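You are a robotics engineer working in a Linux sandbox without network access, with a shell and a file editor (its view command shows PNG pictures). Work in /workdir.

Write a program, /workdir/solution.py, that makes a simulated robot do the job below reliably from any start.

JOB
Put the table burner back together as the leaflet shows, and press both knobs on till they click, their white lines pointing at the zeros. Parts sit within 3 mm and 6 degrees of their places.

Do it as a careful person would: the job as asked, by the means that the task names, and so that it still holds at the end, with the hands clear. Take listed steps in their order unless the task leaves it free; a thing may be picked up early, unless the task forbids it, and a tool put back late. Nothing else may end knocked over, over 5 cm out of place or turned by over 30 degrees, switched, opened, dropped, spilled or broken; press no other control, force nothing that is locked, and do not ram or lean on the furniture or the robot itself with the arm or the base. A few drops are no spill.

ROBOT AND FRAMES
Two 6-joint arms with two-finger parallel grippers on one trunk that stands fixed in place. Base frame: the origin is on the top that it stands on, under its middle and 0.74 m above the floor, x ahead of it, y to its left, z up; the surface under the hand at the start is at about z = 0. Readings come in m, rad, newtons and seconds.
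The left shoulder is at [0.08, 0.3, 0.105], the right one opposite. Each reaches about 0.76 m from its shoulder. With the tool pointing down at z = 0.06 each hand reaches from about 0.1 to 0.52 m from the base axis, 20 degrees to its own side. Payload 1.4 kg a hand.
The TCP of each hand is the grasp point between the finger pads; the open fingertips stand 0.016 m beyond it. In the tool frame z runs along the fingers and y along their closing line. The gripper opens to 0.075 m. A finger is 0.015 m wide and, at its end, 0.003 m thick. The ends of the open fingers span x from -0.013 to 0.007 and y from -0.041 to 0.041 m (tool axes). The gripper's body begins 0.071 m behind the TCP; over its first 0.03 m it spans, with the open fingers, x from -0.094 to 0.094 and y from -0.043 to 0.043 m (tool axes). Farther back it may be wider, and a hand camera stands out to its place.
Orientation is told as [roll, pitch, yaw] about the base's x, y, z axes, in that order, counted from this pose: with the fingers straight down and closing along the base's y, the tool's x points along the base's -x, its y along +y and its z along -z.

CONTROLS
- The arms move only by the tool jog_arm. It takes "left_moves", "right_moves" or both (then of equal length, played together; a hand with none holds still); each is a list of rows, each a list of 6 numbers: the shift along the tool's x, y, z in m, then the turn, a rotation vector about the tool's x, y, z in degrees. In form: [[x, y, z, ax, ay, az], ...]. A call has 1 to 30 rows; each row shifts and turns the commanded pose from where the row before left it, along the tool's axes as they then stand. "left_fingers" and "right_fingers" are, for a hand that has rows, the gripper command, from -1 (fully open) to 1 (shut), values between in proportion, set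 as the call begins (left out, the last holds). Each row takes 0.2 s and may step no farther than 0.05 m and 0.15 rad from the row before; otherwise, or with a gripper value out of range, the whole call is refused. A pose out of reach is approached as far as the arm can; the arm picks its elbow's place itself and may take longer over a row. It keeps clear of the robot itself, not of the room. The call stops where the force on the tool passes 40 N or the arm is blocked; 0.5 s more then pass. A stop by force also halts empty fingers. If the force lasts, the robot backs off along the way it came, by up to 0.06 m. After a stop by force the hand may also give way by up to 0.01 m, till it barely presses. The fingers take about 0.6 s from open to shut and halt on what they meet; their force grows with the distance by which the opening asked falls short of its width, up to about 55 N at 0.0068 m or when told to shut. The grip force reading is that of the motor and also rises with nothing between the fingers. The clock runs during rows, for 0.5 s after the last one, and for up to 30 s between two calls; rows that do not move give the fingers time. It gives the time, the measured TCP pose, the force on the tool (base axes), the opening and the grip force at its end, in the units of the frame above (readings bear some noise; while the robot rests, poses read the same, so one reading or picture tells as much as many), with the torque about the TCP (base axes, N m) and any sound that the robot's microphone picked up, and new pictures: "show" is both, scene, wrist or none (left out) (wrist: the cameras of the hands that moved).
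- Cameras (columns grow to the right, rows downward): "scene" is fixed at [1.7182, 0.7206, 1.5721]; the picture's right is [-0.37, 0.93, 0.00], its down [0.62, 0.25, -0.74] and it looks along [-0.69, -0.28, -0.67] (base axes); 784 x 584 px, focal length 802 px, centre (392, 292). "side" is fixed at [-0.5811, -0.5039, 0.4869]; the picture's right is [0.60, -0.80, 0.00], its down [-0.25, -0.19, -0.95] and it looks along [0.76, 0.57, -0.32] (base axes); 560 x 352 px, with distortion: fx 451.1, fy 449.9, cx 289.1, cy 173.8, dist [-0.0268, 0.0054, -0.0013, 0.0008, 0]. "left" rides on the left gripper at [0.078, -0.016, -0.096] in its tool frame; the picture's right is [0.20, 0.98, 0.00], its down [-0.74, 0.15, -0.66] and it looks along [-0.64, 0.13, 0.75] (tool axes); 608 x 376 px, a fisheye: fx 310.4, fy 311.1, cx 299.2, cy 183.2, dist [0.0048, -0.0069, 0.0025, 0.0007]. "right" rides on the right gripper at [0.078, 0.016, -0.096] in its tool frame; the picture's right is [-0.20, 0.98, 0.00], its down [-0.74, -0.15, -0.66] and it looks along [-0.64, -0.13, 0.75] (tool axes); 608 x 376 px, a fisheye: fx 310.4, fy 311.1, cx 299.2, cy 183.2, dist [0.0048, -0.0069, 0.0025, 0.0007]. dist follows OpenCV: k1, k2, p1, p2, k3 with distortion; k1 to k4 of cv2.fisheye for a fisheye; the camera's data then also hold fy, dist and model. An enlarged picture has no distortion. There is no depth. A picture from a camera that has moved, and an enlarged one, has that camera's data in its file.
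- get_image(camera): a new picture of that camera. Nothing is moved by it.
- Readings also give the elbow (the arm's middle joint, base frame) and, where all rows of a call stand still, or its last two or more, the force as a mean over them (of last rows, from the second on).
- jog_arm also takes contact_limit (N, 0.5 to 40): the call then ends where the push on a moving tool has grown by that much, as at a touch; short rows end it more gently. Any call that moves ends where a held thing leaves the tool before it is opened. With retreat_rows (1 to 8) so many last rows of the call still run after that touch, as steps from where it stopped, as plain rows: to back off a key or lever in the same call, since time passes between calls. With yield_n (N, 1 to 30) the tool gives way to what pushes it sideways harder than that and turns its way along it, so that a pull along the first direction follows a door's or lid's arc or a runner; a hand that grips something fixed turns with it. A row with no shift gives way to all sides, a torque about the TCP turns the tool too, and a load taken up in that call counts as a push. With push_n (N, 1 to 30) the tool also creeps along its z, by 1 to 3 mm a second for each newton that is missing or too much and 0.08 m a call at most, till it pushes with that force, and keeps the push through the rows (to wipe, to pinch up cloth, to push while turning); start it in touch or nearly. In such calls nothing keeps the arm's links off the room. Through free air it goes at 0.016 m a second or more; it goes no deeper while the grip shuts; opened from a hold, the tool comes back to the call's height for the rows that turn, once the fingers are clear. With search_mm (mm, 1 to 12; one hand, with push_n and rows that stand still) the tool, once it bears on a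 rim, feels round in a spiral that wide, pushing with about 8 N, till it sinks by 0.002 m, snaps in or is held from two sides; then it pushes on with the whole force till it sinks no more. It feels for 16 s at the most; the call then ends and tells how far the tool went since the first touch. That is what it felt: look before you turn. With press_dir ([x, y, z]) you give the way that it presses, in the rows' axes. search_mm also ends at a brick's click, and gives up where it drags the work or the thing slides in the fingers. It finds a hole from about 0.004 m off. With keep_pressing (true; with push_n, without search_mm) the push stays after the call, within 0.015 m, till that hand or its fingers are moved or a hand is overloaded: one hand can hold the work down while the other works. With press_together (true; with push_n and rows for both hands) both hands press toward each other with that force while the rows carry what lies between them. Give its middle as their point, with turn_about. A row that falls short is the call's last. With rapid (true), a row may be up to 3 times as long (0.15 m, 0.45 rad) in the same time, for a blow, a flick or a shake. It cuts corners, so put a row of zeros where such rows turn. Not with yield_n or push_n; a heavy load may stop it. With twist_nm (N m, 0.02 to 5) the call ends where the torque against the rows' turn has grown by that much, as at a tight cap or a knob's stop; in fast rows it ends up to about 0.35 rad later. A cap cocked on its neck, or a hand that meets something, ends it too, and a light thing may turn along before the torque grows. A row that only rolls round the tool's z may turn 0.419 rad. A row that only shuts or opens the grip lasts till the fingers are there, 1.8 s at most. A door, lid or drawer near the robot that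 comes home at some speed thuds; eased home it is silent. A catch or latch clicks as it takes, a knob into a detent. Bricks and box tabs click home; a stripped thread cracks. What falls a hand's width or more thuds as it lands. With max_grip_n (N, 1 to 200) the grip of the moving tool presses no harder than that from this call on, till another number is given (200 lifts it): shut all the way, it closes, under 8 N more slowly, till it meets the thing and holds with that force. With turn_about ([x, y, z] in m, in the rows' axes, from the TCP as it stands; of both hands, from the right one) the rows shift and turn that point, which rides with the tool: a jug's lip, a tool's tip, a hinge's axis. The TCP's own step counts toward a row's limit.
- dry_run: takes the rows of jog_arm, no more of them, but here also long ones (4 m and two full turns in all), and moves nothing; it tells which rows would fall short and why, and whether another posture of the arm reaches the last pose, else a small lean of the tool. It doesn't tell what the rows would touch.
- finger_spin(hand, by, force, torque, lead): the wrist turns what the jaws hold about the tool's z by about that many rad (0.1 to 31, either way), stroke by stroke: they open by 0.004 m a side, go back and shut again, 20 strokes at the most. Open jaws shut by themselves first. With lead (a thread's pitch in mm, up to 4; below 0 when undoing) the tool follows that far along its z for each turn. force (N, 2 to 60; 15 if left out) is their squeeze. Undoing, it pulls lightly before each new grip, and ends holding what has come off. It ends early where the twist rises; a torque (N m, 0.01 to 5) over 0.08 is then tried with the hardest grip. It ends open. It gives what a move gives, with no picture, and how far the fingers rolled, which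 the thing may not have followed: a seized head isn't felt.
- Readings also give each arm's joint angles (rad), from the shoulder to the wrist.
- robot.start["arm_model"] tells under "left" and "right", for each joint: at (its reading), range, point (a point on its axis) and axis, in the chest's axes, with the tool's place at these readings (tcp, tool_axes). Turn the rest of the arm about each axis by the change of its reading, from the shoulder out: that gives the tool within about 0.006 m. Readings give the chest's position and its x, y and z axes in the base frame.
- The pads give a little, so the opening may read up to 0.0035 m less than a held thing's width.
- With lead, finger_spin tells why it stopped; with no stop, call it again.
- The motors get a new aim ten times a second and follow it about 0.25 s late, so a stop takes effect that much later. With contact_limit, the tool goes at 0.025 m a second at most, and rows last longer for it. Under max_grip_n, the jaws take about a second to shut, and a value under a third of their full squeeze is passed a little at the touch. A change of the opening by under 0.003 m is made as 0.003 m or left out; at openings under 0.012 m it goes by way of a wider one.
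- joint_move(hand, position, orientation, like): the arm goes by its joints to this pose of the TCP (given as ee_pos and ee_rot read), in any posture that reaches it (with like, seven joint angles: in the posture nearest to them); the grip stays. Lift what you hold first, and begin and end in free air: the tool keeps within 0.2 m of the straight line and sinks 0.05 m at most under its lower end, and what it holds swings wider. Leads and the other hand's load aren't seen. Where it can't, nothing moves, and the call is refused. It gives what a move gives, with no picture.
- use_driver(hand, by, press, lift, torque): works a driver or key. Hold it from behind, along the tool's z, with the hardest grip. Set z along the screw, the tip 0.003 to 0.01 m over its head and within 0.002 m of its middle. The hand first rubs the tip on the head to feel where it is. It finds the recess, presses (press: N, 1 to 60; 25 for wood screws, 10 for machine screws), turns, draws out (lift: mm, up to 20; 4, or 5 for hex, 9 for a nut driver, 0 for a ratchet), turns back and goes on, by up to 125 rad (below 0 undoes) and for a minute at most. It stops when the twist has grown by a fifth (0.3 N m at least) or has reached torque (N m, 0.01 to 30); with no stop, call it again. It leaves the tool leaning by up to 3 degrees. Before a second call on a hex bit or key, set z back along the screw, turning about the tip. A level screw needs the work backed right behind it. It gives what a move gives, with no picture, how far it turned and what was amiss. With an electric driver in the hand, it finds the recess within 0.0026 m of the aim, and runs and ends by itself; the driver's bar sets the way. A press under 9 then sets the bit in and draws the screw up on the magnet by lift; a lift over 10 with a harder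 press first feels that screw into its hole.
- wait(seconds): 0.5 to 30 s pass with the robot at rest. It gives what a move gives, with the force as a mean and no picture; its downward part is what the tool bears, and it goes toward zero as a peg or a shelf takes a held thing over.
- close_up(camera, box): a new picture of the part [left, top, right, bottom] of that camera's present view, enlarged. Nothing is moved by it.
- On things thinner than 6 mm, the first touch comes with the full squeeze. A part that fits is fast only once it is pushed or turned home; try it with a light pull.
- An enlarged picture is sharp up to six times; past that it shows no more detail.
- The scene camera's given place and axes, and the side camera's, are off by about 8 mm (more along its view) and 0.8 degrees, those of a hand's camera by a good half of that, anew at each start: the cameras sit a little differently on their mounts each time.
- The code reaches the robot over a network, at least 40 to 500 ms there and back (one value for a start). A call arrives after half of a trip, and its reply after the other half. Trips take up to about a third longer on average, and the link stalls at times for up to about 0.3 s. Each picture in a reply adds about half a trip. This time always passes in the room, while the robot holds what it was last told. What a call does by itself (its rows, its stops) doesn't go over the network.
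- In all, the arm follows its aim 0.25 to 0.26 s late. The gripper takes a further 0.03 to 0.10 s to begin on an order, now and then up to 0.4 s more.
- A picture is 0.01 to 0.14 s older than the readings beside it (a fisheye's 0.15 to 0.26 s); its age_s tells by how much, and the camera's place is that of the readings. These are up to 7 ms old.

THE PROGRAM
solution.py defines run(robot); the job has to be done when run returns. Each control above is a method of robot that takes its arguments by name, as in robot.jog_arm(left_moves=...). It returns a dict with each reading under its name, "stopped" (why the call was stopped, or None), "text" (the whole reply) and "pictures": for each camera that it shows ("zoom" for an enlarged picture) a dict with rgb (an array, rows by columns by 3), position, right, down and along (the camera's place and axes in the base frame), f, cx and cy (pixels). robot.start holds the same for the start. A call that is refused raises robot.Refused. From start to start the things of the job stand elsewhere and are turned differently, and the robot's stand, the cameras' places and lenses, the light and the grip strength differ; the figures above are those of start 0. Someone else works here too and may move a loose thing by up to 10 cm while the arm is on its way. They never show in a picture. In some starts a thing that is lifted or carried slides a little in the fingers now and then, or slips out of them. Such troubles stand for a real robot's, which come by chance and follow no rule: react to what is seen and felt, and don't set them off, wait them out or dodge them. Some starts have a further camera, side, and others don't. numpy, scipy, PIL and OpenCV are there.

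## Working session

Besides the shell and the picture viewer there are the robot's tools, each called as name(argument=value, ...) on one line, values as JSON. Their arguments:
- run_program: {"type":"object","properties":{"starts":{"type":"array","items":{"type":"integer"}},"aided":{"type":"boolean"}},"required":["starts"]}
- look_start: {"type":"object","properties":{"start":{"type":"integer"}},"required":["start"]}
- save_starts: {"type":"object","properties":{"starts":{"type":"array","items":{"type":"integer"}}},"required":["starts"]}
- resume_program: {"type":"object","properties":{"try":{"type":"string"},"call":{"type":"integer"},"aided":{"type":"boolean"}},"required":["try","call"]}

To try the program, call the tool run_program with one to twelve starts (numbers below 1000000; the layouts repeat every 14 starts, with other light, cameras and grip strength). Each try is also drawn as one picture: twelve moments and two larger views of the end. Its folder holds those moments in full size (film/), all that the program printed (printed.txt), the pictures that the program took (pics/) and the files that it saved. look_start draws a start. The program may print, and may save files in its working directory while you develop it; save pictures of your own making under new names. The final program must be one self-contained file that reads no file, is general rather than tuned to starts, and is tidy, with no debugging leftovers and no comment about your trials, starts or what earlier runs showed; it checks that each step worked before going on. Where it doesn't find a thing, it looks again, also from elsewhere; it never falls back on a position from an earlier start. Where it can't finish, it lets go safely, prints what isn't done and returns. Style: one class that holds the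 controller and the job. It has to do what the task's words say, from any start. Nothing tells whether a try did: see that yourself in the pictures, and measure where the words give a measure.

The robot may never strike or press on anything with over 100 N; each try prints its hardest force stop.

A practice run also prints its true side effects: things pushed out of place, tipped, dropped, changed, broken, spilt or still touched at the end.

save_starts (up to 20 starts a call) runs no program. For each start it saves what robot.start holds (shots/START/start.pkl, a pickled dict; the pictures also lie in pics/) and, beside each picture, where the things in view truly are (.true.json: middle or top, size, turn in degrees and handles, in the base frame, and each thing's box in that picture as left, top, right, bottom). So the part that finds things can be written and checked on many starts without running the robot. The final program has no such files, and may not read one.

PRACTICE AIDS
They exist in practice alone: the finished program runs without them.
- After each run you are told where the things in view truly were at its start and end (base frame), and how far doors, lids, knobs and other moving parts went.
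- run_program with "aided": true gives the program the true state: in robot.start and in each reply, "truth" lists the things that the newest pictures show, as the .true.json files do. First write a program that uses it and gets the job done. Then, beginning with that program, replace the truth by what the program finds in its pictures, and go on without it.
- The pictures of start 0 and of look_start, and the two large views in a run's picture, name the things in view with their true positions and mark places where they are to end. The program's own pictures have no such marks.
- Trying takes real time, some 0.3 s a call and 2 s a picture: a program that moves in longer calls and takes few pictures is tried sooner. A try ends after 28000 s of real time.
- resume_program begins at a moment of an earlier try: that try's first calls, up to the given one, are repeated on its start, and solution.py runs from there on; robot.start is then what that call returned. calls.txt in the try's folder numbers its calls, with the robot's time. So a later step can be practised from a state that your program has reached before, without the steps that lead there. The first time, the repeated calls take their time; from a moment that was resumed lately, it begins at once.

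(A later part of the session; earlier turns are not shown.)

View /workdir/dev/o.png

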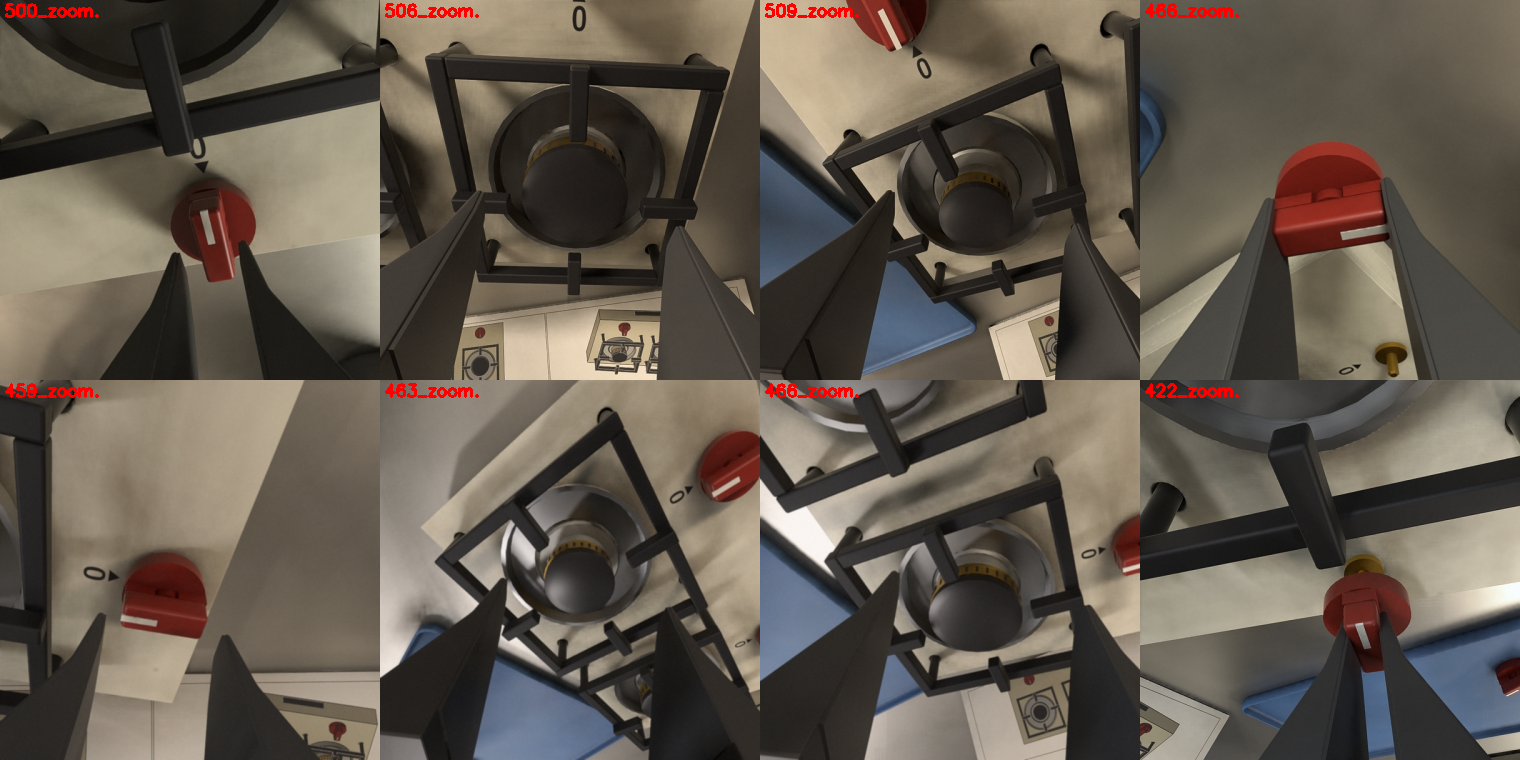

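run_program(starts=[148,149,150,151,152,153,154,155,156,157,158,159])

```text
start 148: the program ran to its end; ended at 709 s after 427 calls; force stops 0; side effects: none; picture: runs/031_start148/film.png
truly, at the start (base frame, m): table burner middle [0.289, 0.068, 0.033], turned -165.0 degrees; drip ring middle [0.282, 0.452, 0.011], turned -97.0 degrees; large burner body middle [0.457, 0.303, 0.022], turned -97.0 degrees; large flame crown middle [0.376, -0.225, 0.012], turned -89.0 degrees; large burner cap middle [0.291, 0.323, 0.011], turned -97.0 degrees; pan support middle [0.437, 0.428, 0.031], turned -97.0 degrees; drip ring middle [0.271, -0.354, 0.011], turned -89.0 degrees; small burner body middle [0.461, -0.224, 0.022], turned -89.0 degrees; small flame crown middle [0.373, 0.313, 0.012], turned -97.0 degrees; small burner cap middle [0.293, -0.226, 0.011], turned -89.0 degrees; pan support middle [0.428, -0.347, 0.031], turned -89.0 degrees; gas knob middle [0.227, 0.353, 0.016], turned -62.0 degrees; gas knob middle [0.233, -0.237, 0.016], turned -151.0 degrees; right burner tray middle [0.352, -0.301, 0.007], turned -89.0 degrees; left burner tray middle [0.357, 0.39, 0.007], turned -97.0 degrees; burner leaflet middle [0.645, 0.05, 0.133], turned -90.0 degrees
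truly, at the end (base frame, m): table burner middle [0.289, 0.068, 0.033], turned -165.0 degrees; drip ring middle [0.371, 0.062, 0.057], turned 105.0 degrees; large burner body middle [0.372, 0.06, 0.052], turned -142.0 degrees; large flame crown middle [0.372, 0.06, 0.073], turned -29.0 degrees; large burner cap middle [0.372, 0.06, 0.082], turned -172.0 degrees; pan support middle [0.371, 0.061, 0.071], turned -165.0 degrees; drip ring middle [0.219, 0.02, 0.057], turned -149.0 degrees; small burner body middle [0.22, 0.021, 0.052], turned 121.0 degrees; small flame crown middle [0.22, 0.021, 0.073], turned 7.0 degrees; small burner cap middle [0.219, 0.021, 0.082], turned 166.0 degrees; pan support middle [0.221, 0.02, 0.071], turned 15.0 degrees; gas knob middle [0.344, 0.165, 0.065], turned -166.0 degrees; gas knob middle [0.193, 0.125, 0.065], turned -165.0 degrees; red staff t-shirt middle [0.188, -0.587, 0.044], its own corners (two of the hem, then the upper outer ends) [[0.179, -0.493, 0.005], [0.207, -0.597, 0.002], [0.058, -0.506, 0.012], [0.247, -0.517, 0.001]], the middle of its top edge [0.155, -0.698, 0.005], 12% lying open; left burner tray middle [0.357, 0.39, 0.007], turned -97.0 degrees; right burner tray middle [0.352, -0.301, 0.007], turned -89.0 degrees
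The burner is put together.

start 149: the program ran to its end; ended at 795 s after 498 calls; force stops 0; side effects: none; picture: runs/031_start149/film.png
truly, at the start (base frame, m): table burner middle [0.26, -0.15, 0.033], turned 81.0 degrees; drip ring middle [0.316, 0.303, 0.011], turned -99.0 degrees; large burner body middle [0.485, 0.147, 0.022], turned -99.0 degrees; large flame crown middle [0.4, -0.42, 0.012], turned -90.0 degrees; large burner cap middle [0.319, 0.174, 0.011], turned -99.0 degrees; pan support middle [0.47, 0.273, 0.031], turned -99.0 degrees; drip ring middle [0.293, -0.547, 0.011], turned -90.0 degrees; small burner body middle [0.485, -0.42, 0.022], turned -90.0 degrees; small flame crown middle [0.401, 0.161, 0.012], turned -99.0 degrees; small burner cap middle [0.317, -0.42, 0.011], turned -90.0 degrees; pan support middle [0.45, -0.542, 0.031], turned -90.0 degrees; gas knob middle [0.257, 0.208, 0.016], turned -64.0 degrees; gas knob middle [0.059, -0.459, 0.012], turned 36.0 degrees; left burner tray middle [0.389, 0.239, 0.007], turned -99.0 degrees; right burner tray middle [0.375, -0.495, 0.007], turned -90.0 degrees; burner leaflet middle [0.645, -0.15, 0.133], turned -90.0 degrees
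truly, at the end (base frame, m): table burner middle [0.26, -0.15, 0.033], turned 81.0 degrees; drip ring middle [0.244, -0.069, 0.057], turned -89.0 degrees; large burner body middle [0.219, -0.223, 0.052], turned 177.0 degrees; large flame crown middle [0.22, -0.223, 0.073], turned -144.0 degrees; large burner cap middle [0.22, -0.223, 0.082], turned -171.0 degrees; pan support middle [0.244, -0.068, 0.071], turned 171.0 degrees; drip ring middle [0.22, -0.223, 0.057], turned -57.0 degrees; small burner body middle [0.244, -0.069, 0.052], turned -24.0 degrees; small flame crown middle [0.244, -0.069, 0.073], turned -169.0 degrees; small burner cap middle [0.245, -0.069, 0.082], turned 156.0 degrees; pan support middle [0.22, -0.223, 0.071], turned -9.0 degrees; gas knob middle [0.351, -0.086, 0.065], turned 81.0 degrees; gas knob middle [0.327, -0.24, 0.065], turned 81.0 degrees; right burner tray middle [0.375, -0.495, 0.007], turned -90.0 degrees; left burner tray middle [0.389, 0.239, 0.007], turned -99.0 degrees; red staff t-shirt middle [0.188, -0.787, 0.044], its own corners (two of the hem, then the upper outer ends) [[0.179, -0.693, 0.005], [0.207, -0.797, 0.002], [0.058, -0.706, 0.012], [0.247, -0.717, 0.001]], the middle of its top edge [0.155, -0.898, 0.005], 12% lying open
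Setback: the small flame crown isn't where it was seen before.
The burner is put together.

start 150: the program ran to its end; ended at 692 s after 444 calls; force stops 0; side effects: none; picture: runs/031_start150/film.png
truly, at the start (base frame, m): table burner middle [0.338, 0.1, 0.033], turned -103.0 degrees; drip ring middle [0.274, 0.549, 0.011], turned -100.0 degrees; large burner body middle [0.44, 0.39, 0.022], turned -100.0 degrees; large flame crown middle [0.4, -0.17, 0.012], turned -90.0 degrees; large burner cap middle [0.275, 0.42, 0.011], turned -100.0 degrees; pan support middle [0.428, 0.516, 0.031], turned -100.0 degrees; drip ring middle [0.293, -0.297, 0.011], turned -90.0 degrees; small burner body middle [0.485, -0.17, 0.022], turned -90.0 degrees; small flame crown middle [0.357, 0.405, 0.012], turned -100.0 degrees; small burner cap middle [0.317, -0.17, 0.011], turned -90.0 degrees; pan support middle [0.45, -0.292, 0.031], turned -90.0 degrees; gas knob middle [0.213, 0.455, 0.016], turned -65.0 degrees; gas knob middle [0.168, -0.204, 0.012], turned -9.0 degrees; right burner tray middle [0.375, -0.245, 0.007], turned -90.0 degrees; left burner tray middle [0.345, 0.484, 0.007], turned -100.0 degrees; burner leaflet middle [0.645, 0.1, 0.133], turned -90.0 degrees
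truly, at the end (base frame, m): table burner middle [0.338, 0.1, 0.033], turned -103.0 degrees; drip ring middle [0.384, 0.171, 0.057], turned 167.0 degrees; large burner body middle [0.383, 0.17, 0.052], turned -144.0 degrees; large flame crown middle [0.383, 0.17, 0.073], turned 62.0 degrees; large burner cap middle [0.383, 0.169, 0.082], turned 52.0 degrees; pan support middle [0.384, 0.17, 0.071], turned 167.0 degrees; drip ring middle [0.346, 0.016, 0.057], turned 47.0 degrees; small burner body middle [0.347, 0.018, 0.052], turned 92.0 degrees; small flame crown middle [0.348, 0.019, 0.073], turned -174.0 degrees; small burner cap middle [0.348, 0.019, 0.082], turned -13.0 degrees; pan support middle [0.347, 0.018, 0.071], turned -13.0 degrees; gas knob middle [0.278, 0.195, 0.065], turned -103.0 degrees; gas knob middle [0.242, 0.043, 0.065], turned -104.0 degrees; red staff t-shirt middle [0.188, -0.537, 0.044], its own corners (two of the hem, then the upper outer ends) [[0.179, -0.443, 0.005], [0.207, -0.547, 0.002], [0.058, -0.456, 0.012], [0.247, -0.467, 0.001]], the middle of its top edge [0.155, -0.648, 0.005], 12% lying open; left burner tray middle [0.345, 0.484, 0.007], turned -100.0 degrees; right burner tray middle [0.375, -0.245, 0.007], turned -90.0 degrees
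The burner is put together.

start 151: the program ran to its end; ended at 765 s after 440 calls; force stops 0; side effects: none; picture: runs/031_start151/film.png
truly, at the start (base frame, m): table burner middle [0.276, 0.045, 0.033], turned -150.0 degrees; drip ring middle [0.276, 0.429, 0.011], turned -88.0 degrees; large burner body middle [0.473, 0.31, 0.022], turned -88.0 degrees; large flame crown middle [0.4, -0.22, 0.012], turned -90.0 degrees; large burner cap middle [0.305, 0.303, 0.011], turned -88.0 degrees; pan support middle [0.433, 0.43, 0.031], turned -88.0 degrees; drip ring middle [0.293, -0.347, 0.011], turned -90.0 degrees; small burner body middle [0.485, -0.22, 0.022], turned -90.0 degrees; small flame crown middle [0.388, 0.306, 0.012], turned -88.0 degrees; small burner cap middle [0.317, -0.22, 0.011], turned -90.0 degrees; pan support middle [0.45, -0.342, 0.031], turned -90.0 degrees; gas knob middle [0.237, 0.324, 0.016], turned -53.0 degrees; gas knob middle [0.156, -0.235, 0.012], turned -63.0 degrees; right burner tray middle [0.375, -0.295, 0.007], turned -90.0 degrees; left burner tray middle [0.36, 0.38, 0.007], turned -88.0 degrees; burner leaflet middle [0.645, 0.05, 0.133], turned -90.0 degrees
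truly, at the end (base frame, m): table burner middle [0.276, 0.045, 0.033], turned -150.0 degrees; drip ring middle [0.357, 0.06, 0.057], turned 136.0 degrees; large burner body middle [0.358, 0.059, 0.052], turned -55.0 degrees; large flame crown middle [0.358, 0.059, 0.073], turned -31.0 degrees; large burner cap middle [0.358, 0.059, 0.082], turned -59.0 degrees; pan support middle [0.358, 0.059, 0.071], turned -150.0 degrees; drip ring middle [0.223, -0.019, 0.057], turned 88.0 degrees; small burner body middle [0.223, -0.017, 0.052], turned 135.0 degrees; small flame crown middle [0.223, -0.017, 0.073], turned 46.0 degrees; small burner cap middle [0.222, -0.017, 0.082], turned 149.0 degrees; pan support middle [0.222, -0.017, 0.071], turned 30.0 degrees; gas knob middle [0.168, 0.076, 0.065], turned -150.0 degrees; gas knob middle [0.304, 0.153, 0.065], turned -151.0 degrees; red staff t-shirt middle [0.188, -0.587, 0.044], its own corners (two of the hem, then the upper outer ends) [[0.179, -0.493, 0.005], [0.207, -0.597, 0.002], [0.058, -0.506, 0.012], [0.247, -0.517, 0.001]], the middle of its top edge [0.155, -0.698, 0.005], 12% lying open; left burner tray middle [0.36, 0.38, 0.007], turned -88.0 degrees; right burner tray middle [0.375, -0.295, 0.007], turned -90.0 degrees
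Setback: the large burner body slipped out of the left hand.
Setback: the large burner body slipped out of the left hand.
The burner is put together.

start 152: the program ran to its end; ended at 788 s after 438 calls; force stops 0; side effects: none; picture: runs/031_start152/film.png
truly, at the start (base frame, m): table burner middle [0.268, 0.093, 0.033], turned 167.0 degrees; drip ring middle [0.256, 0.481, 0.011], turned -91.0 degrees; large burner body middle [0.446, 0.351, 0.022], turned -91.0 degrees; large flame crown middle [0.382, -0.234, 0.012], turned -86.0 degrees; large burner cap middle [0.278, 0.354, 0.011], turned -91.0 degrees; pan support middle [0.412, 0.474, 0.031], turned -91.0 degrees; drip ring middle [0.284, -0.368, 0.011], turned -86.0 degrees; small burner body middle [0.467, -0.228, 0.022], turned -86.0 degrees; small flame crown middle [0.361, 0.353, 0.012], turned -91.0 degrees; small burner cap middle [0.299, -0.239, 0.011], turned -86.0 degrees; pan support middle [0.44, -0.352, 0.031], turned -86.0 degrees; gas knob middle [0.211, 0.378, 0.016], turned -56.0 degrees; gas knob middle [0.234, -0.267, 0.016], turned -121.0 degrees; right burner tray middle [0.362, -0.31, 0.007], turned -86.0 degrees; left burner tray middle [0.337, 0.428, 0.007], turned -91.0 degrees; burner leaflet middle [0.637, 0.068, 0.133], turned -87.0 degrees
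truly, at the end (base frame, m): table burner middle [0.268, 0.093, 0.033], turned 167.0 degrees; drip ring middle [0.337, 0.049, 0.057], turned 167.0 degrees; large burner body middle [0.338, 0.048, 0.052], turned -179.0 degrees; large flame crown middle [0.338, 0.049, 0.073], turned -24.0 degrees; large burner cap middle [0.338, 0.049, 0.082], turned 16.0 degrees; pan support middle [0.185, 0.083, 0.071], turned 167.0 degrees; drip ring middle [0.185, 0.083, 0.057], turned -56.0 degrees; small burner body middle [0.186, 0.083, 0.052], turned -23.0 degrees; small flame crown middle [0.186, 0.083, 0.073], turned 31.0 degrees; small burner cap middle [0.186, 0.083, 0.082], turned 171.0 degrees; pan support middle [0.338, 0.049, 0.071], turned -13.0 degrees; gas knob middle [0.21, 0.188, 0.065], turned 167.0 degrees; gas knob middle [0.362, 0.153, 0.065], turned 166.0 degrees; left burner tray middle [0.337, 0.428, 0.007], turned -91.0 degrees; red staff t-shirt middle [0.188, -0.587, 0.044], its own corners (two of the hem, then the upper outer ends) [[0.179, -0.493, 0.005], [0.207, -0.597, 0.002], [0.058, -0.506, 0.012], [0.247, -0.517, 0.001]], the middle of its top edge [0.155, -0.698, 0.005], 12% lying open; right burner tray middle [0.362, -0.31, 0.007], turned -86.0 degrees
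The burner is put together.

start 153: the program ran to its end; ended at 729 s after 412 calls; force stops 0; side effects: none; picture: runs/031_start153/film.png
truly, at the start (base frame, m): table burner middle [0.296, 0.051, 0.033], turned 166.0 degrees; drip ring middle [0.221, 0.47, 0.011], turned -90.0 degrees; large burner body middle [0.414, 0.344, 0.022], turned -90.0 degrees; large flame crown middle [0.339, -0.181, 0.012], turned -87.0 degrees; large burner cap middle [0.246, 0.343, 0.011], turned -90.0 degrees; pan support middle [0.378, 0.465, 0.031], turned -90.0 degrees; drip ring middle [0.238, -0.313, 0.011], turned -87.0 degrees; small burner body middle [0.424, -0.177, 0.022], turned -87.0 degrees; small flame crown middle [0.329, 0.343, 0.012], turned -90.0 degrees; small burner cap middle [0.256, -0.185, 0.011], turned -87.0 degrees; pan support middle [0.395, -0.3, 0.031], turned -87.0 degrees; gas knob middle [0.179, 0.366, 0.016], turned -55.0 degrees; gas knob middle [0.183, -0.199, 0.016], turned -144.0 degrees; right burner tray middle [0.318, -0.257, 0.007], turned -87.0 degrees; left burner tray middle [0.304, 0.418, 0.007], turned -90.0 degrees; burner leaflet middle [0.595, 0.1, 0.133], turned -90.0 degrees
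truly, at the end (base frame, m): table burner middle [0.296, 0.051, 0.033], turned 166.0 degrees; drip ring middle [0.214, 0.042, 0.057], turned 170.0 degrees; large burner body middle [0.365, 0.005, 0.052], turned 166.0 degrees; large flame crown middle [0.365, 0.005, 0.073], turned -131.0 degrees; large burner cap middle [0.366, 0.005, 0.082], turned -119.0 degrees; pan support middle [0.366, 0.005, 0.071], turned 166.0 degrees; drip ring middle [0.366, 0.004, 0.057], turned 67.0 degrees; small burner body middle [0.214, 0.043, 0.052], turned -41.0 degrees; small flame crown middle [0.214, 0.043, 0.073], turned -179.0 degrees; small burner cap middle [0.214, 0.043, 0.082], turned 5.0 degrees; pan support middle [0.214, 0.042, 0.071], turned -14.0 degrees; gas knob middle [0.392, 0.11, 0.065], turned 165.0 degrees; gas knob middle [0.24, 0.147, 0.065], turned 166.0 degrees; left burner tray middle [0.304, 0.418, 0.007], turned -90.0 degrees; red staff t-shirt middle [0.138, -0.537, 0.044], its own corners (two of the hem, then the upper outer ends) [[0.129, -0.443, 0.005], [0.157, -0.547, 0.002], [0.008, -0.456, 0.012], [0.197, -0.467, 0.001]], the middle of its top edge [0.105, -0.648, 0.005], 12% lying open; right burner tray middle [0.318, -0.257, 0.007], turned -87.0 degrees
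Setback: the knob isn't where it was seen before.
The burner is put together.

start 154: the program ran to its end; ended at 780 s after 444 calls; force stops 0; side effects: none; picture: runs/031_start154/film.png
truly, at the start (base frame, m): table burner middle [0.29, 0.1, 0.033], turned -60.0 degrees; drip ring middle [0.241, 0.541, 0.011], turned -98.0 degrees; large burner body middle [0.413, 0.388, 0.022], turned -98.0 degrees; large flame crown middle [0.333, -0.173, 0.012], turned -89.0 degrees; large burner cap middle [0.247, 0.412, 0.011], turned -98.0 degrees; pan support middle [0.396, 0.514, 0.031], turned -98.0 degrees; drip ring middle [0.229, -0.302, 0.011], turned -89.0 degrees; small burner body middle [0.418, -0.171, 0.022], turned -89.0 degrees; small flame crown middle [0.329, 0.4, 0.012], turned -98.0 degrees; small burner cap middle [0.25, -0.174, 0.011], turned -89.0 degrees; pan support middle [0.385, -0.294, 0.031], turned -89.0 degrees; gas knob middle [0.184, 0.444, 0.016], turned -63.0 degrees; gas knob middle [0.184, -0.198, 0.016], turned -124.0 degrees; right burner tray middle [0.31, -0.248, 0.007], turned -89.0 degrees; left burner tray middle [0.315, 0.478, 0.007], turned -98.0 degrees; burner leaflet middle [0.595, 0.1, 0.133], turned -90.0 degrees
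truly, at the end (base frame, m): table burner middle [0.29, 0.1, 0.033], turned -60.0 degrees; drip ring middle [0.276, 0.183, 0.057], turned 165.0 degrees; large burner body middle [0.275, 0.182, 0.052], turned -23.0 degrees; large flame crown middle [0.275, 0.182, 0.073], turned -31.0 degrees; large burner cap middle [0.275, 0.182, 0.082], turned -173.0 degrees; pan support middle [0.275, 0.183, 0.071], turned -150.0 degrees; drip ring middle [0.352, 0.047, 0.057], turned -166.0 degrees; small burner body middle [0.353, 0.046, 0.052], turned -44.0 degrees; small flame crown middle [0.353, 0.046, 0.073], turned 174.0 degrees; small burner cap middle [0.353, 0.046, 0.082], turned -134.0 degrees; pan support middle [0.352, 0.046, 0.071], turned -60.0 degrees; gas knob middle [0.182, 0.128, 0.065], turned -61.0 degrees; gas knob middle [0.259, -0.007, 0.065], turned -60.0 degrees; left burner tray middle [0.315, 0.478, 0.007], turned -98.0 degrees; red staff t-shirt middle [0.138, -0.537, 0.044], its own corners (two of the hem, then the upper outer ends) [[0.129, -0.443, 0.005], [0.157, -0.547, 0.002], [0.008, -0.456, 0.012], [0.197, -0.467, 0.001]], the middle of its top edge [0.105, -0.648, 0.005], 12% lying open; right burner tray middle [0.31, -0.248, 0.007], turned -89.0 degrees
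Setback: the drip ring slipped out of the right hand.
Setback: the large burner cap slipped out of the left hand.
The burner is put together.

start 155: the program ran to its end; ended at 587 s after 378 calls; force stops 0; side effects: none; picture: runs/031_start155/film.png
truly, at the start (base frame, m): table burner middle [0.309, 0.059, 0.033], turned -165.0 degrees; drip ring middle [0.269, 0.406, 0.011], turned -88.0 degrees; large burner body middle [0.466, 0.287, 0.022], turned -88.0 degrees; large flame crown middle [0.41, -0.247, 0.012], turned -86.0 degrees; large burner cap middle [0.298, 0.28, 0.011], turned -88.0 degrees; pan support middle [0.426, 0.408, 0.031], turned -88.0 degrees; drip ring middle [0.313, -0.382, 0.011], turned -86.0 degrees; small burner body middle [0.494, -0.24, 0.022], turned -86.0 degrees; small flame crown middle [0.381, 0.284, 0.012], turned -88.0 degrees; small burner cap middle [0.327, -0.253, 0.011], turned -86.0 degrees; pan support middle [0.469, -0.365, 0.031], turned -86.0 degrees; gas knob middle [0.231, 0.3, 0.016], turned -53.0 degrees; gas knob middle [0.144, -0.249, 0.012], turned 127.0 degrees; right burner tray middle [0.391, -0.324, 0.007], turned -86.0 degrees; left burner tray middle [0.353, 0.357, 0.007], turned -88.0 degrees; burner leaflet middle [0.645, 0.05, 0.133], turned -90.0 degrees
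truly, at the end (base frame, m): table burner middle [0.309, 0.059, 0.033], turned -165.0 degrees; drip ring middle [0.241, 0.012, 0.057], turned 104.0 degrees; large burner body middle [0.392, 0.052, 0.052], turned -133.0 degrees; large flame crown middle [0.392, 0.052, 0.073], turned -26.0 degrees; large burner cap middle [0.391, 0.052, 0.082], turned -44.0 degrees; pan support middle [0.391, 0.051, 0.071], turned -165.0 degrees; drip ring middle [0.392, 0.052, 0.057], turned 45.0 degrees; small burner body middle [0.241, 0.013, 0.052], turned -26.0 degrees; small flame crown middle [0.241, 0.012, 0.073], turned -164.0 degrees; small burner cap middle [0.24, 0.012, 0.082], turned 154.0 degrees; pan support middle [0.241, 0.012, 0.071], turned 15.0 degrees; gas knob middle [0.213, 0.117, 0.065], turned -165.0 degrees; gas knob middle [0.364, 0.157, 0.065], turned -165.0 degrees; red staff t-shirt middle [0.188, -0.587, 0.044], its own corners (two of the hem, then the upper outer ends) [[0.179, -0.493, 0.005], [0.207, -0.597, 0.002], [0.058, -0.506, 0.012], [0.247, -0.517, 0.001]], the middle of its top edge [0.155, -0.698, 0.005], 12% lying open; left burner tray middle [0.353, 0.357, 0.007], turned -88.0 degrees; right burner tray middle [0.391, -0.324, 0.007], turned -86.0 degrees
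The burner is put together.

start 156: the program ran to its end; ended at 693 s after 411 calls; force stops 0; side effects: none; picture: runs/031_start156/film.png
truly, at the start (base frame, m): table burner middle [0.303, 0.062, 0.033], turned 159.0 degrees; drip ring middle [0.27, 0.451, 0.011], turned -88.0 degrees; large burner body middle [0.467, 0.333, 0.022], turned -88.0 degrees; large flame crown middle [0.39, -0.225, 0.012], turned -91.0 degrees; large burner cap middle [0.299, 0.326, 0.011], turned -88.0 degrees; pan support middle [0.427, 0.453, 0.031], turned -88.0 degrees; drip ring middle [0.281, -0.351, 0.011], turned -91.0 degrees; small burner body middle [0.475, -0.227, 0.022], turned -91.0 degrees; small flame crown middle [0.382, 0.329, 0.012], turned -88.0 degrees; small burner cap middle [0.307, -0.224, 0.011], turned -91.0 degrees; pan support middle [0.438, -0.348, 0.031], turned -91.0 degrees; gas knob middle [0.231, 0.346, 0.016], turned -53.0 degrees; gas knob middle [0.253, -0.252, 0.016], turned 90.0 degrees; right burner tray middle [0.364, -0.3, 0.007], turned -91.0 degrees; left burner tray middle [0.354, 0.403, 0.007], turned -88.0 degrees; burner leaflet middle [0.649, 0.092, 0.133], turned -90.0 degrees
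truly, at the end (base frame, m): table burner middle [0.303, 0.062, 0.033], turned 159.0 degrees; drip ring middle [0.221, 0.065, 0.057], turned 145.0 degrees; large burner body middle [0.366, 0.009, 0.052], turned -124.0 degrees; large flame crown middle [0.367, 0.009, 0.073], turned 142.0 degrees; large burner cap middle [0.367, 0.009, 0.082], turned -49.0 degrees; pan support middle [0.22, 0.065, 0.071], turned 159.0 degrees; drip ring middle [0.367, 0.008, 0.057], turned 54.0 degrees; small burner body middle [0.22, 0.064, 0.052], turned 128.0 degrees; small flame crown middle [0.221, 0.065, 0.073], turned -155.0 degrees; small burner cap middle [0.221, 0.064, 0.082], turned 8.0 degrees; pan support middle [0.366, 0.008, 0.071], turned -21.0 degrees; gas knob middle [0.404, 0.109, 0.065], turned 158.0 degrees; gas knob middle [0.259, 0.165, 0.065], turned 159.0 degrees; red staff t-shirt middle [0.188, -0.587, 0.044], its own corners (two of the hem, then the upper outer ends) [[0.179, -0.493, 0.005], [0.207, -0.597, 0.002], [0.058, -0.506, 0.012], [0.247, -0.517, 0.001]], the middle of its top edge [0.155, -0.698, 0.005], 12% lying open; left burner tray middle [0.354, 0.403, 0.007], turned -88.0 degrees; right burner tray middle [0.364, -0.3, 0.007], turned -91.0 degrees
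The burner is put together.

start 157: the program ran to its end; ended at 1094 s after 342 calls; force stops 0; side effects: none; picture: runs/031_start157/film.png
truly, at the start (base frame, m): table burner middle [0.363, 0.137, 0.033], turned -179.0 degrees; drip ring middle [0.269, 0.478, 0.011], turned -86.0 degrees; large burner body middle [0.469, 0.364, 0.022], turned -86.0 degrees; large flame crown middle [0.39, -0.195, 0.012], turned -92.0 degrees; large burner cap middle [0.301, 0.353, 0.011], turned -86.0 degrees; pan support middle [0.426, 0.484, 0.031], turned -86.0 degrees; drip ring middle [0.279, -0.319, 0.011], turned -92.0 degrees; small burner body middle [0.475, -0.198, 0.022], turned -92.0 degrees; small flame crown middle [0.384, 0.359, 0.012], turned -86.0 degrees; small burner cap middle [0.307, -0.193, 0.011], turned -92.0 degrees; pan support middle [0.437, -0.319, 0.031], turned -92.0 degrees; gas knob middle [0.233, 0.371, 0.016], turned -51.0 degrees; gas knob middle [0.248, -0.206, 0.016], turned -116.0 degrees; right burner tray middle [0.363, -0.27, 0.007], turned -92.0 degrees; left burner tray middle [0.354, 0.432, 0.007], turned -86.0 degrees; burner leaflet middle [0.645, 0.1, 0.133], turned -90.0 degrees
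truly, at the end (base frame, m): table burner middle [0.363, 0.137, 0.033], turned -179.0 degrees; drip ring middle [0.442, 0.111, 0.057], turned -179.0 degrees; large burner body middle [0.442, 0.11, 0.052], turned -130.0 degrees; large flame crown middle [0.39, -0.195, 0.012], turned -92.0 degrees; large burner cap middle [0.301, 0.353, 0.011], turned -86.0 degrees; pan support middle [0.426, 0.484, 0.031], turned -86.0 degrees; drip ring middle [0.287, 0.108, 0.057], turned 60.0 degrees; small burner body middle [0.534, -0.03, 0.018], turned 27.0 degrees; small flame crown middle [0.384, 0.359, 0.012], turned -86.0 degrees; small burner cap middle [0.307, -0.193, 0.011], turned -92.0 degrees; pan support middle [0.437, -0.319, 0.031], turned -92.0 degrees; gas knob middle [0.233, 0.371, 0.016], turned -51.0 degrees; gas knob middle [0.248, -0.206, 0.016], turned -116.0 degrees; red staff t-shirt middle [0.188, -0.537, 0.044], its own corners (two of the hem, then the upper outer ends) [[0.179, -0.443, 0.005], [0.207, -0.547, 0.002], [0.058, -0.456, 0.012], [0.247, -0.467, 0.001]], the middle of its top edge [0.155, -0.648, 0.005], 12% lying open; left burner tray middle [0.354, 0.432, 0.007], turned -86.0 degrees; right burner tray middle [0.363, -0.27, 0.007], turned -92.0 degrees
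Setback: the small burner body slipped out of the right hand.
Setback: the small burner body isn't where it was seen before.
Setback: the small burner body can't be taken to its place.
Setback: the small burner body isn't where it was seen before.
Setback: the small burner body isn't where it was seen before.
Setback: the small burner body isn't where it was seen before.
Setback: the small burner body can't be taken to its place.
Setback: the small burner body isn't where it was seen before.
Setback: the small burner body isn't where it was seen before.
Setback: the small burner body isn't where it was seen before.
Setback: the small burner body can't be taken to its place.
Setback: the small burner body can't be taken to its place.
Setback: the small burner body can't be taken to its place.
Setback: the fingers missed the small burner body.
Not done: small burner body not fitted, large flame crown not fitted, small flame crown not fitted, large burner cap not fitted, small burner cap not fitted, pan support not fitted, pan support not fitted, knob not fitted, knob not fitted.

start 158: the program ran to its end; ended at 698 s after 394 calls; force stops 0; side effects: none; picture: runs/031_start158/film.png
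truly, at the start (base frame, m): table burner middle [0.263, 0.039, 0.033], turned 173.0 degrees; drip ring middle [0.272, 0.419, 0.011], turned -97.0 degrees; large burner body middle [0.448, 0.27, 0.022], turned -97.0 degrees; large flame crown middle [0.393, -0.218, 0.012], turned -96.0 degrees; large burner cap middle [0.281, 0.29, 0.011], turned -97.0 degrees; pan support middle [0.427, 0.396, 0.031], turned -97.0 degrees; drip ring middle [0.274, -0.334, 0.011], turned -96.0 degrees; small burner body middle [0.478, -0.227, 0.022], turned -96.0 degrees; small flame crown middle [0.363, 0.28, 0.012], turned -97.0 degrees; small burner cap middle [0.31, -0.21, 0.011], turned -96.0 degrees; pan support middle [0.43, -0.345, 0.031], turned -96.0 degrees; gas knob middle [0.217, 0.321, 0.016], turned -62.0 degrees; gas knob middle [0.249, -0.244, 0.016], turned -86.0 degrees; right burner tray middle [0.361, -0.29, 0.007], turned -96.0 degrees; left burner tray middle [0.347, 0.358, 0.007], turned -97.0 degrees; burner leaflet middle [0.639, 0.117, 0.133], turned -90.0 degrees
truly, at the end (base frame, m): table burner middle [0.263, 0.039, 0.033], turned 173.0 degrees; drip ring middle [0.338, 0.003, 0.057], turned 99.0 degrees; large burner body middle [0.338, 0.003, 0.052], turned -149.0 degrees; large flame crown middle [0.337, 0.003, 0.073], turned 107.0 degrees; large burner cap middle [0.338, 0.003, 0.082], turned -164.0 degrees; pan support middle [0.182, 0.021, 0.071], turned 173.0 degrees; drip ring middle [0.182, 0.023, 0.057], turned -132.0 degrees; small burner body middle [0.182, 0.022, 0.052], turned -43.0 degrees; small flame crown middle [0.183, 0.021, 0.073], turned 32.0 degrees; small burner cap middle [0.182, 0.021, 0.082], turned 137.0 degrees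; pan support middle [0.337, 0.001, 0.071], turned -7.0 degrees; gas knob middle [0.351, 0.109, 0.065], turned 173.0 degrees; gas knob middle [0.196, 0.128, 0.065], turned 174.0 degrees; red staff t-shirt middle [0.188, -0.587, 0.044], its own corners (two of the hem, then the upper outer ends) [[0.179, -0.493, 0.005], [0.207, -0.597, 0.002], [0.058, -0.506, 0.012], [0.247, -0.517, 0.001]], the middle of its top edge [0.155, -0.698, 0.005], 12% lying open; left burner tray middle [0.347, 0.358, 0.007], turned -97.0 degrees; right burner tray middle [0.361, -0.29, 0.007], turned -96.0 degrees
The burner is put together.

start 159: the program ran to its end; ended at 589 s after 391 calls; force stops 1, the hardest at 40 N; side effects: none; picture: runs/031_start159/film.png
truly, at the start (base frame, m): table burner middle [0.321, 0.044, 0.033], turned -130.0 degrees; drip ring middle [0.246, 0.455, 0.011], turned -86.0 degrees; large burner body middle [0.447, 0.342, 0.022], turned -86.0 degrees; large flame crown middle [0.385, -0.226, 0.012], turned -90.0 degrees; large burner cap middle [0.279, 0.33, 0.011], turned -86.0 degrees; pan support middle [0.403, 0.461, 0.031], turned -86.0 degrees; drip ring middle [0.277, -0.352, 0.011], turned -90.0 degrees; small burner body middle [0.47, -0.226, 0.022], turned -90.0 degrees; small flame crown middle [0.362, 0.336, 0.012], turned -86.0 degrees; small burner cap middle [0.302, -0.225, 0.011], turned -90.0 degrees; pan support middle [0.434, -0.348, 0.031], turned -90.0 degrees; gas knob middle [0.211, 0.348, 0.016], turned -51.0 degrees; gas knob middle [0.242, -0.268, 0.016], turned -171.0 degrees; right burner tray middle [0.359, -0.3, 0.007], turned -90.0 degrees; left burner tray middle [0.332, 0.409, 0.007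], turned -86.0 degrees; burner leaflet middle [0.645, 0.028, 0.133], turned -90.0 degrees
truly, at the end (base frame, m): table burner middle [0.321, 0.044, 0.033], turned -130.0 degrees; drip ring middle [0.393, 0.086, 0.057], turned 170.0 degrees; large burner body middle [0.392, 0.086, 0.052], turned -126.0 degrees; large flame crown middle [0.392, 0.086, 0.073], turned -115.0 degrees; large burner cap middle [0.392, 0.086, 0.082], turned -51.0 degrees; pan support middle [0.392, 0.085, 0.071], turned -130.0 degrees; drip ring middle [0.293, -0.032, 0.057], turned 48.0 degrees; small burner body middle [0.292, -0.034, 0.052], turned -56.0 degrees; small flame crown middle [0.291, -0.034, 0.073], turned 159.0 degrees; small burner cap middle [0.291, -0.034, 0.082], turned -116.0 degrees; pan support middle [0.292, -0.035, 0.071], turned -40.0 degrees; gas knob middle [0.31, 0.155, 0.065], turned -131.0 degrees; gas knob middle [0.21, 0.036, 0.065], turned -131.0 degrees; red staff t-shirt middle [0.188, -0.587, 0.044], its own corners (two of the hem, then the upper outer ends) [[0.179, -0.493, 0.005], [0.207, -0.597, 0.002], [0.058, -0.506, 0.012], [0.247, -0.517, 0.001]], the middle of its top edge [0.155, -0.698, 0.005], 12% lying open; left burner tray middle [0.332, 0.409, 0.007], turned -86.0 degrees; right burner tray middle [0.359, -0.3, 0.007], turned -90.0 degrees
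The burner is put together.
```

```bash
cd /workdir && ls && wc -l src/*.py solution.py && ls runs | tail -15 && cat runs/031_start157/printed.txt && ls runs/031_start157 && ls runs/031_start157/pics | wc -l
```

```text
build.sh
dev
pics
runs
shots
solution.py
src
start0
   104 src/a_geometry.py
    61 src/b_vision.py
   254 src/c_shapes.py
    91 src/d_fit.py
   270 src/e_find.py
   127 src/f_arm.py
   186 src/g_move.py
   267 src/h_sense.py
   162 src/i_plan.py
   243 src/j_work.py
  1765 solution.py
  3530 total
030_start145
030_start146
030_start147
031_start148
031_start149
031_start150
031_start151
031_start152
031_start153
031_start154
031_start155
031_start156
031_start157
031_start158
031_start159
Setback: the small burner body slipped out of the right hand.
Setback: the small burner body isn't where it was seen before.
Setback: the small burner body can't be taken to its place.
Setback: the small burner body isn't where it was seen before.
Setback: the small burner body isn't where it was seen before.
Setback: the small burner body isn't where it was seen before.
Setback: the small burner body can't be taken to its place.
Setback: the small burner body isn't where it was seen before.
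Setback: the small burner body isn't where it was seen before.
Setback: the small burner body isn't where it was seen before.
Setback: the small burner body can't be taken to its place.
Setback: the small burner body can't be taken to its place.
Setback: the small burner body can't be taken to its place.
Setback: the fingers missed the small burner body.
Not done: small burner body not fitted, large flame crown not fitted, small flame crown not fitted, large burner cap not fitted, small burner cap not fitted, pan support not fitted, pan support not fitted, knob not fitted, knob not fitted.
calls.txt
film
film.png
pics
printed.txt
solution.py
206
```

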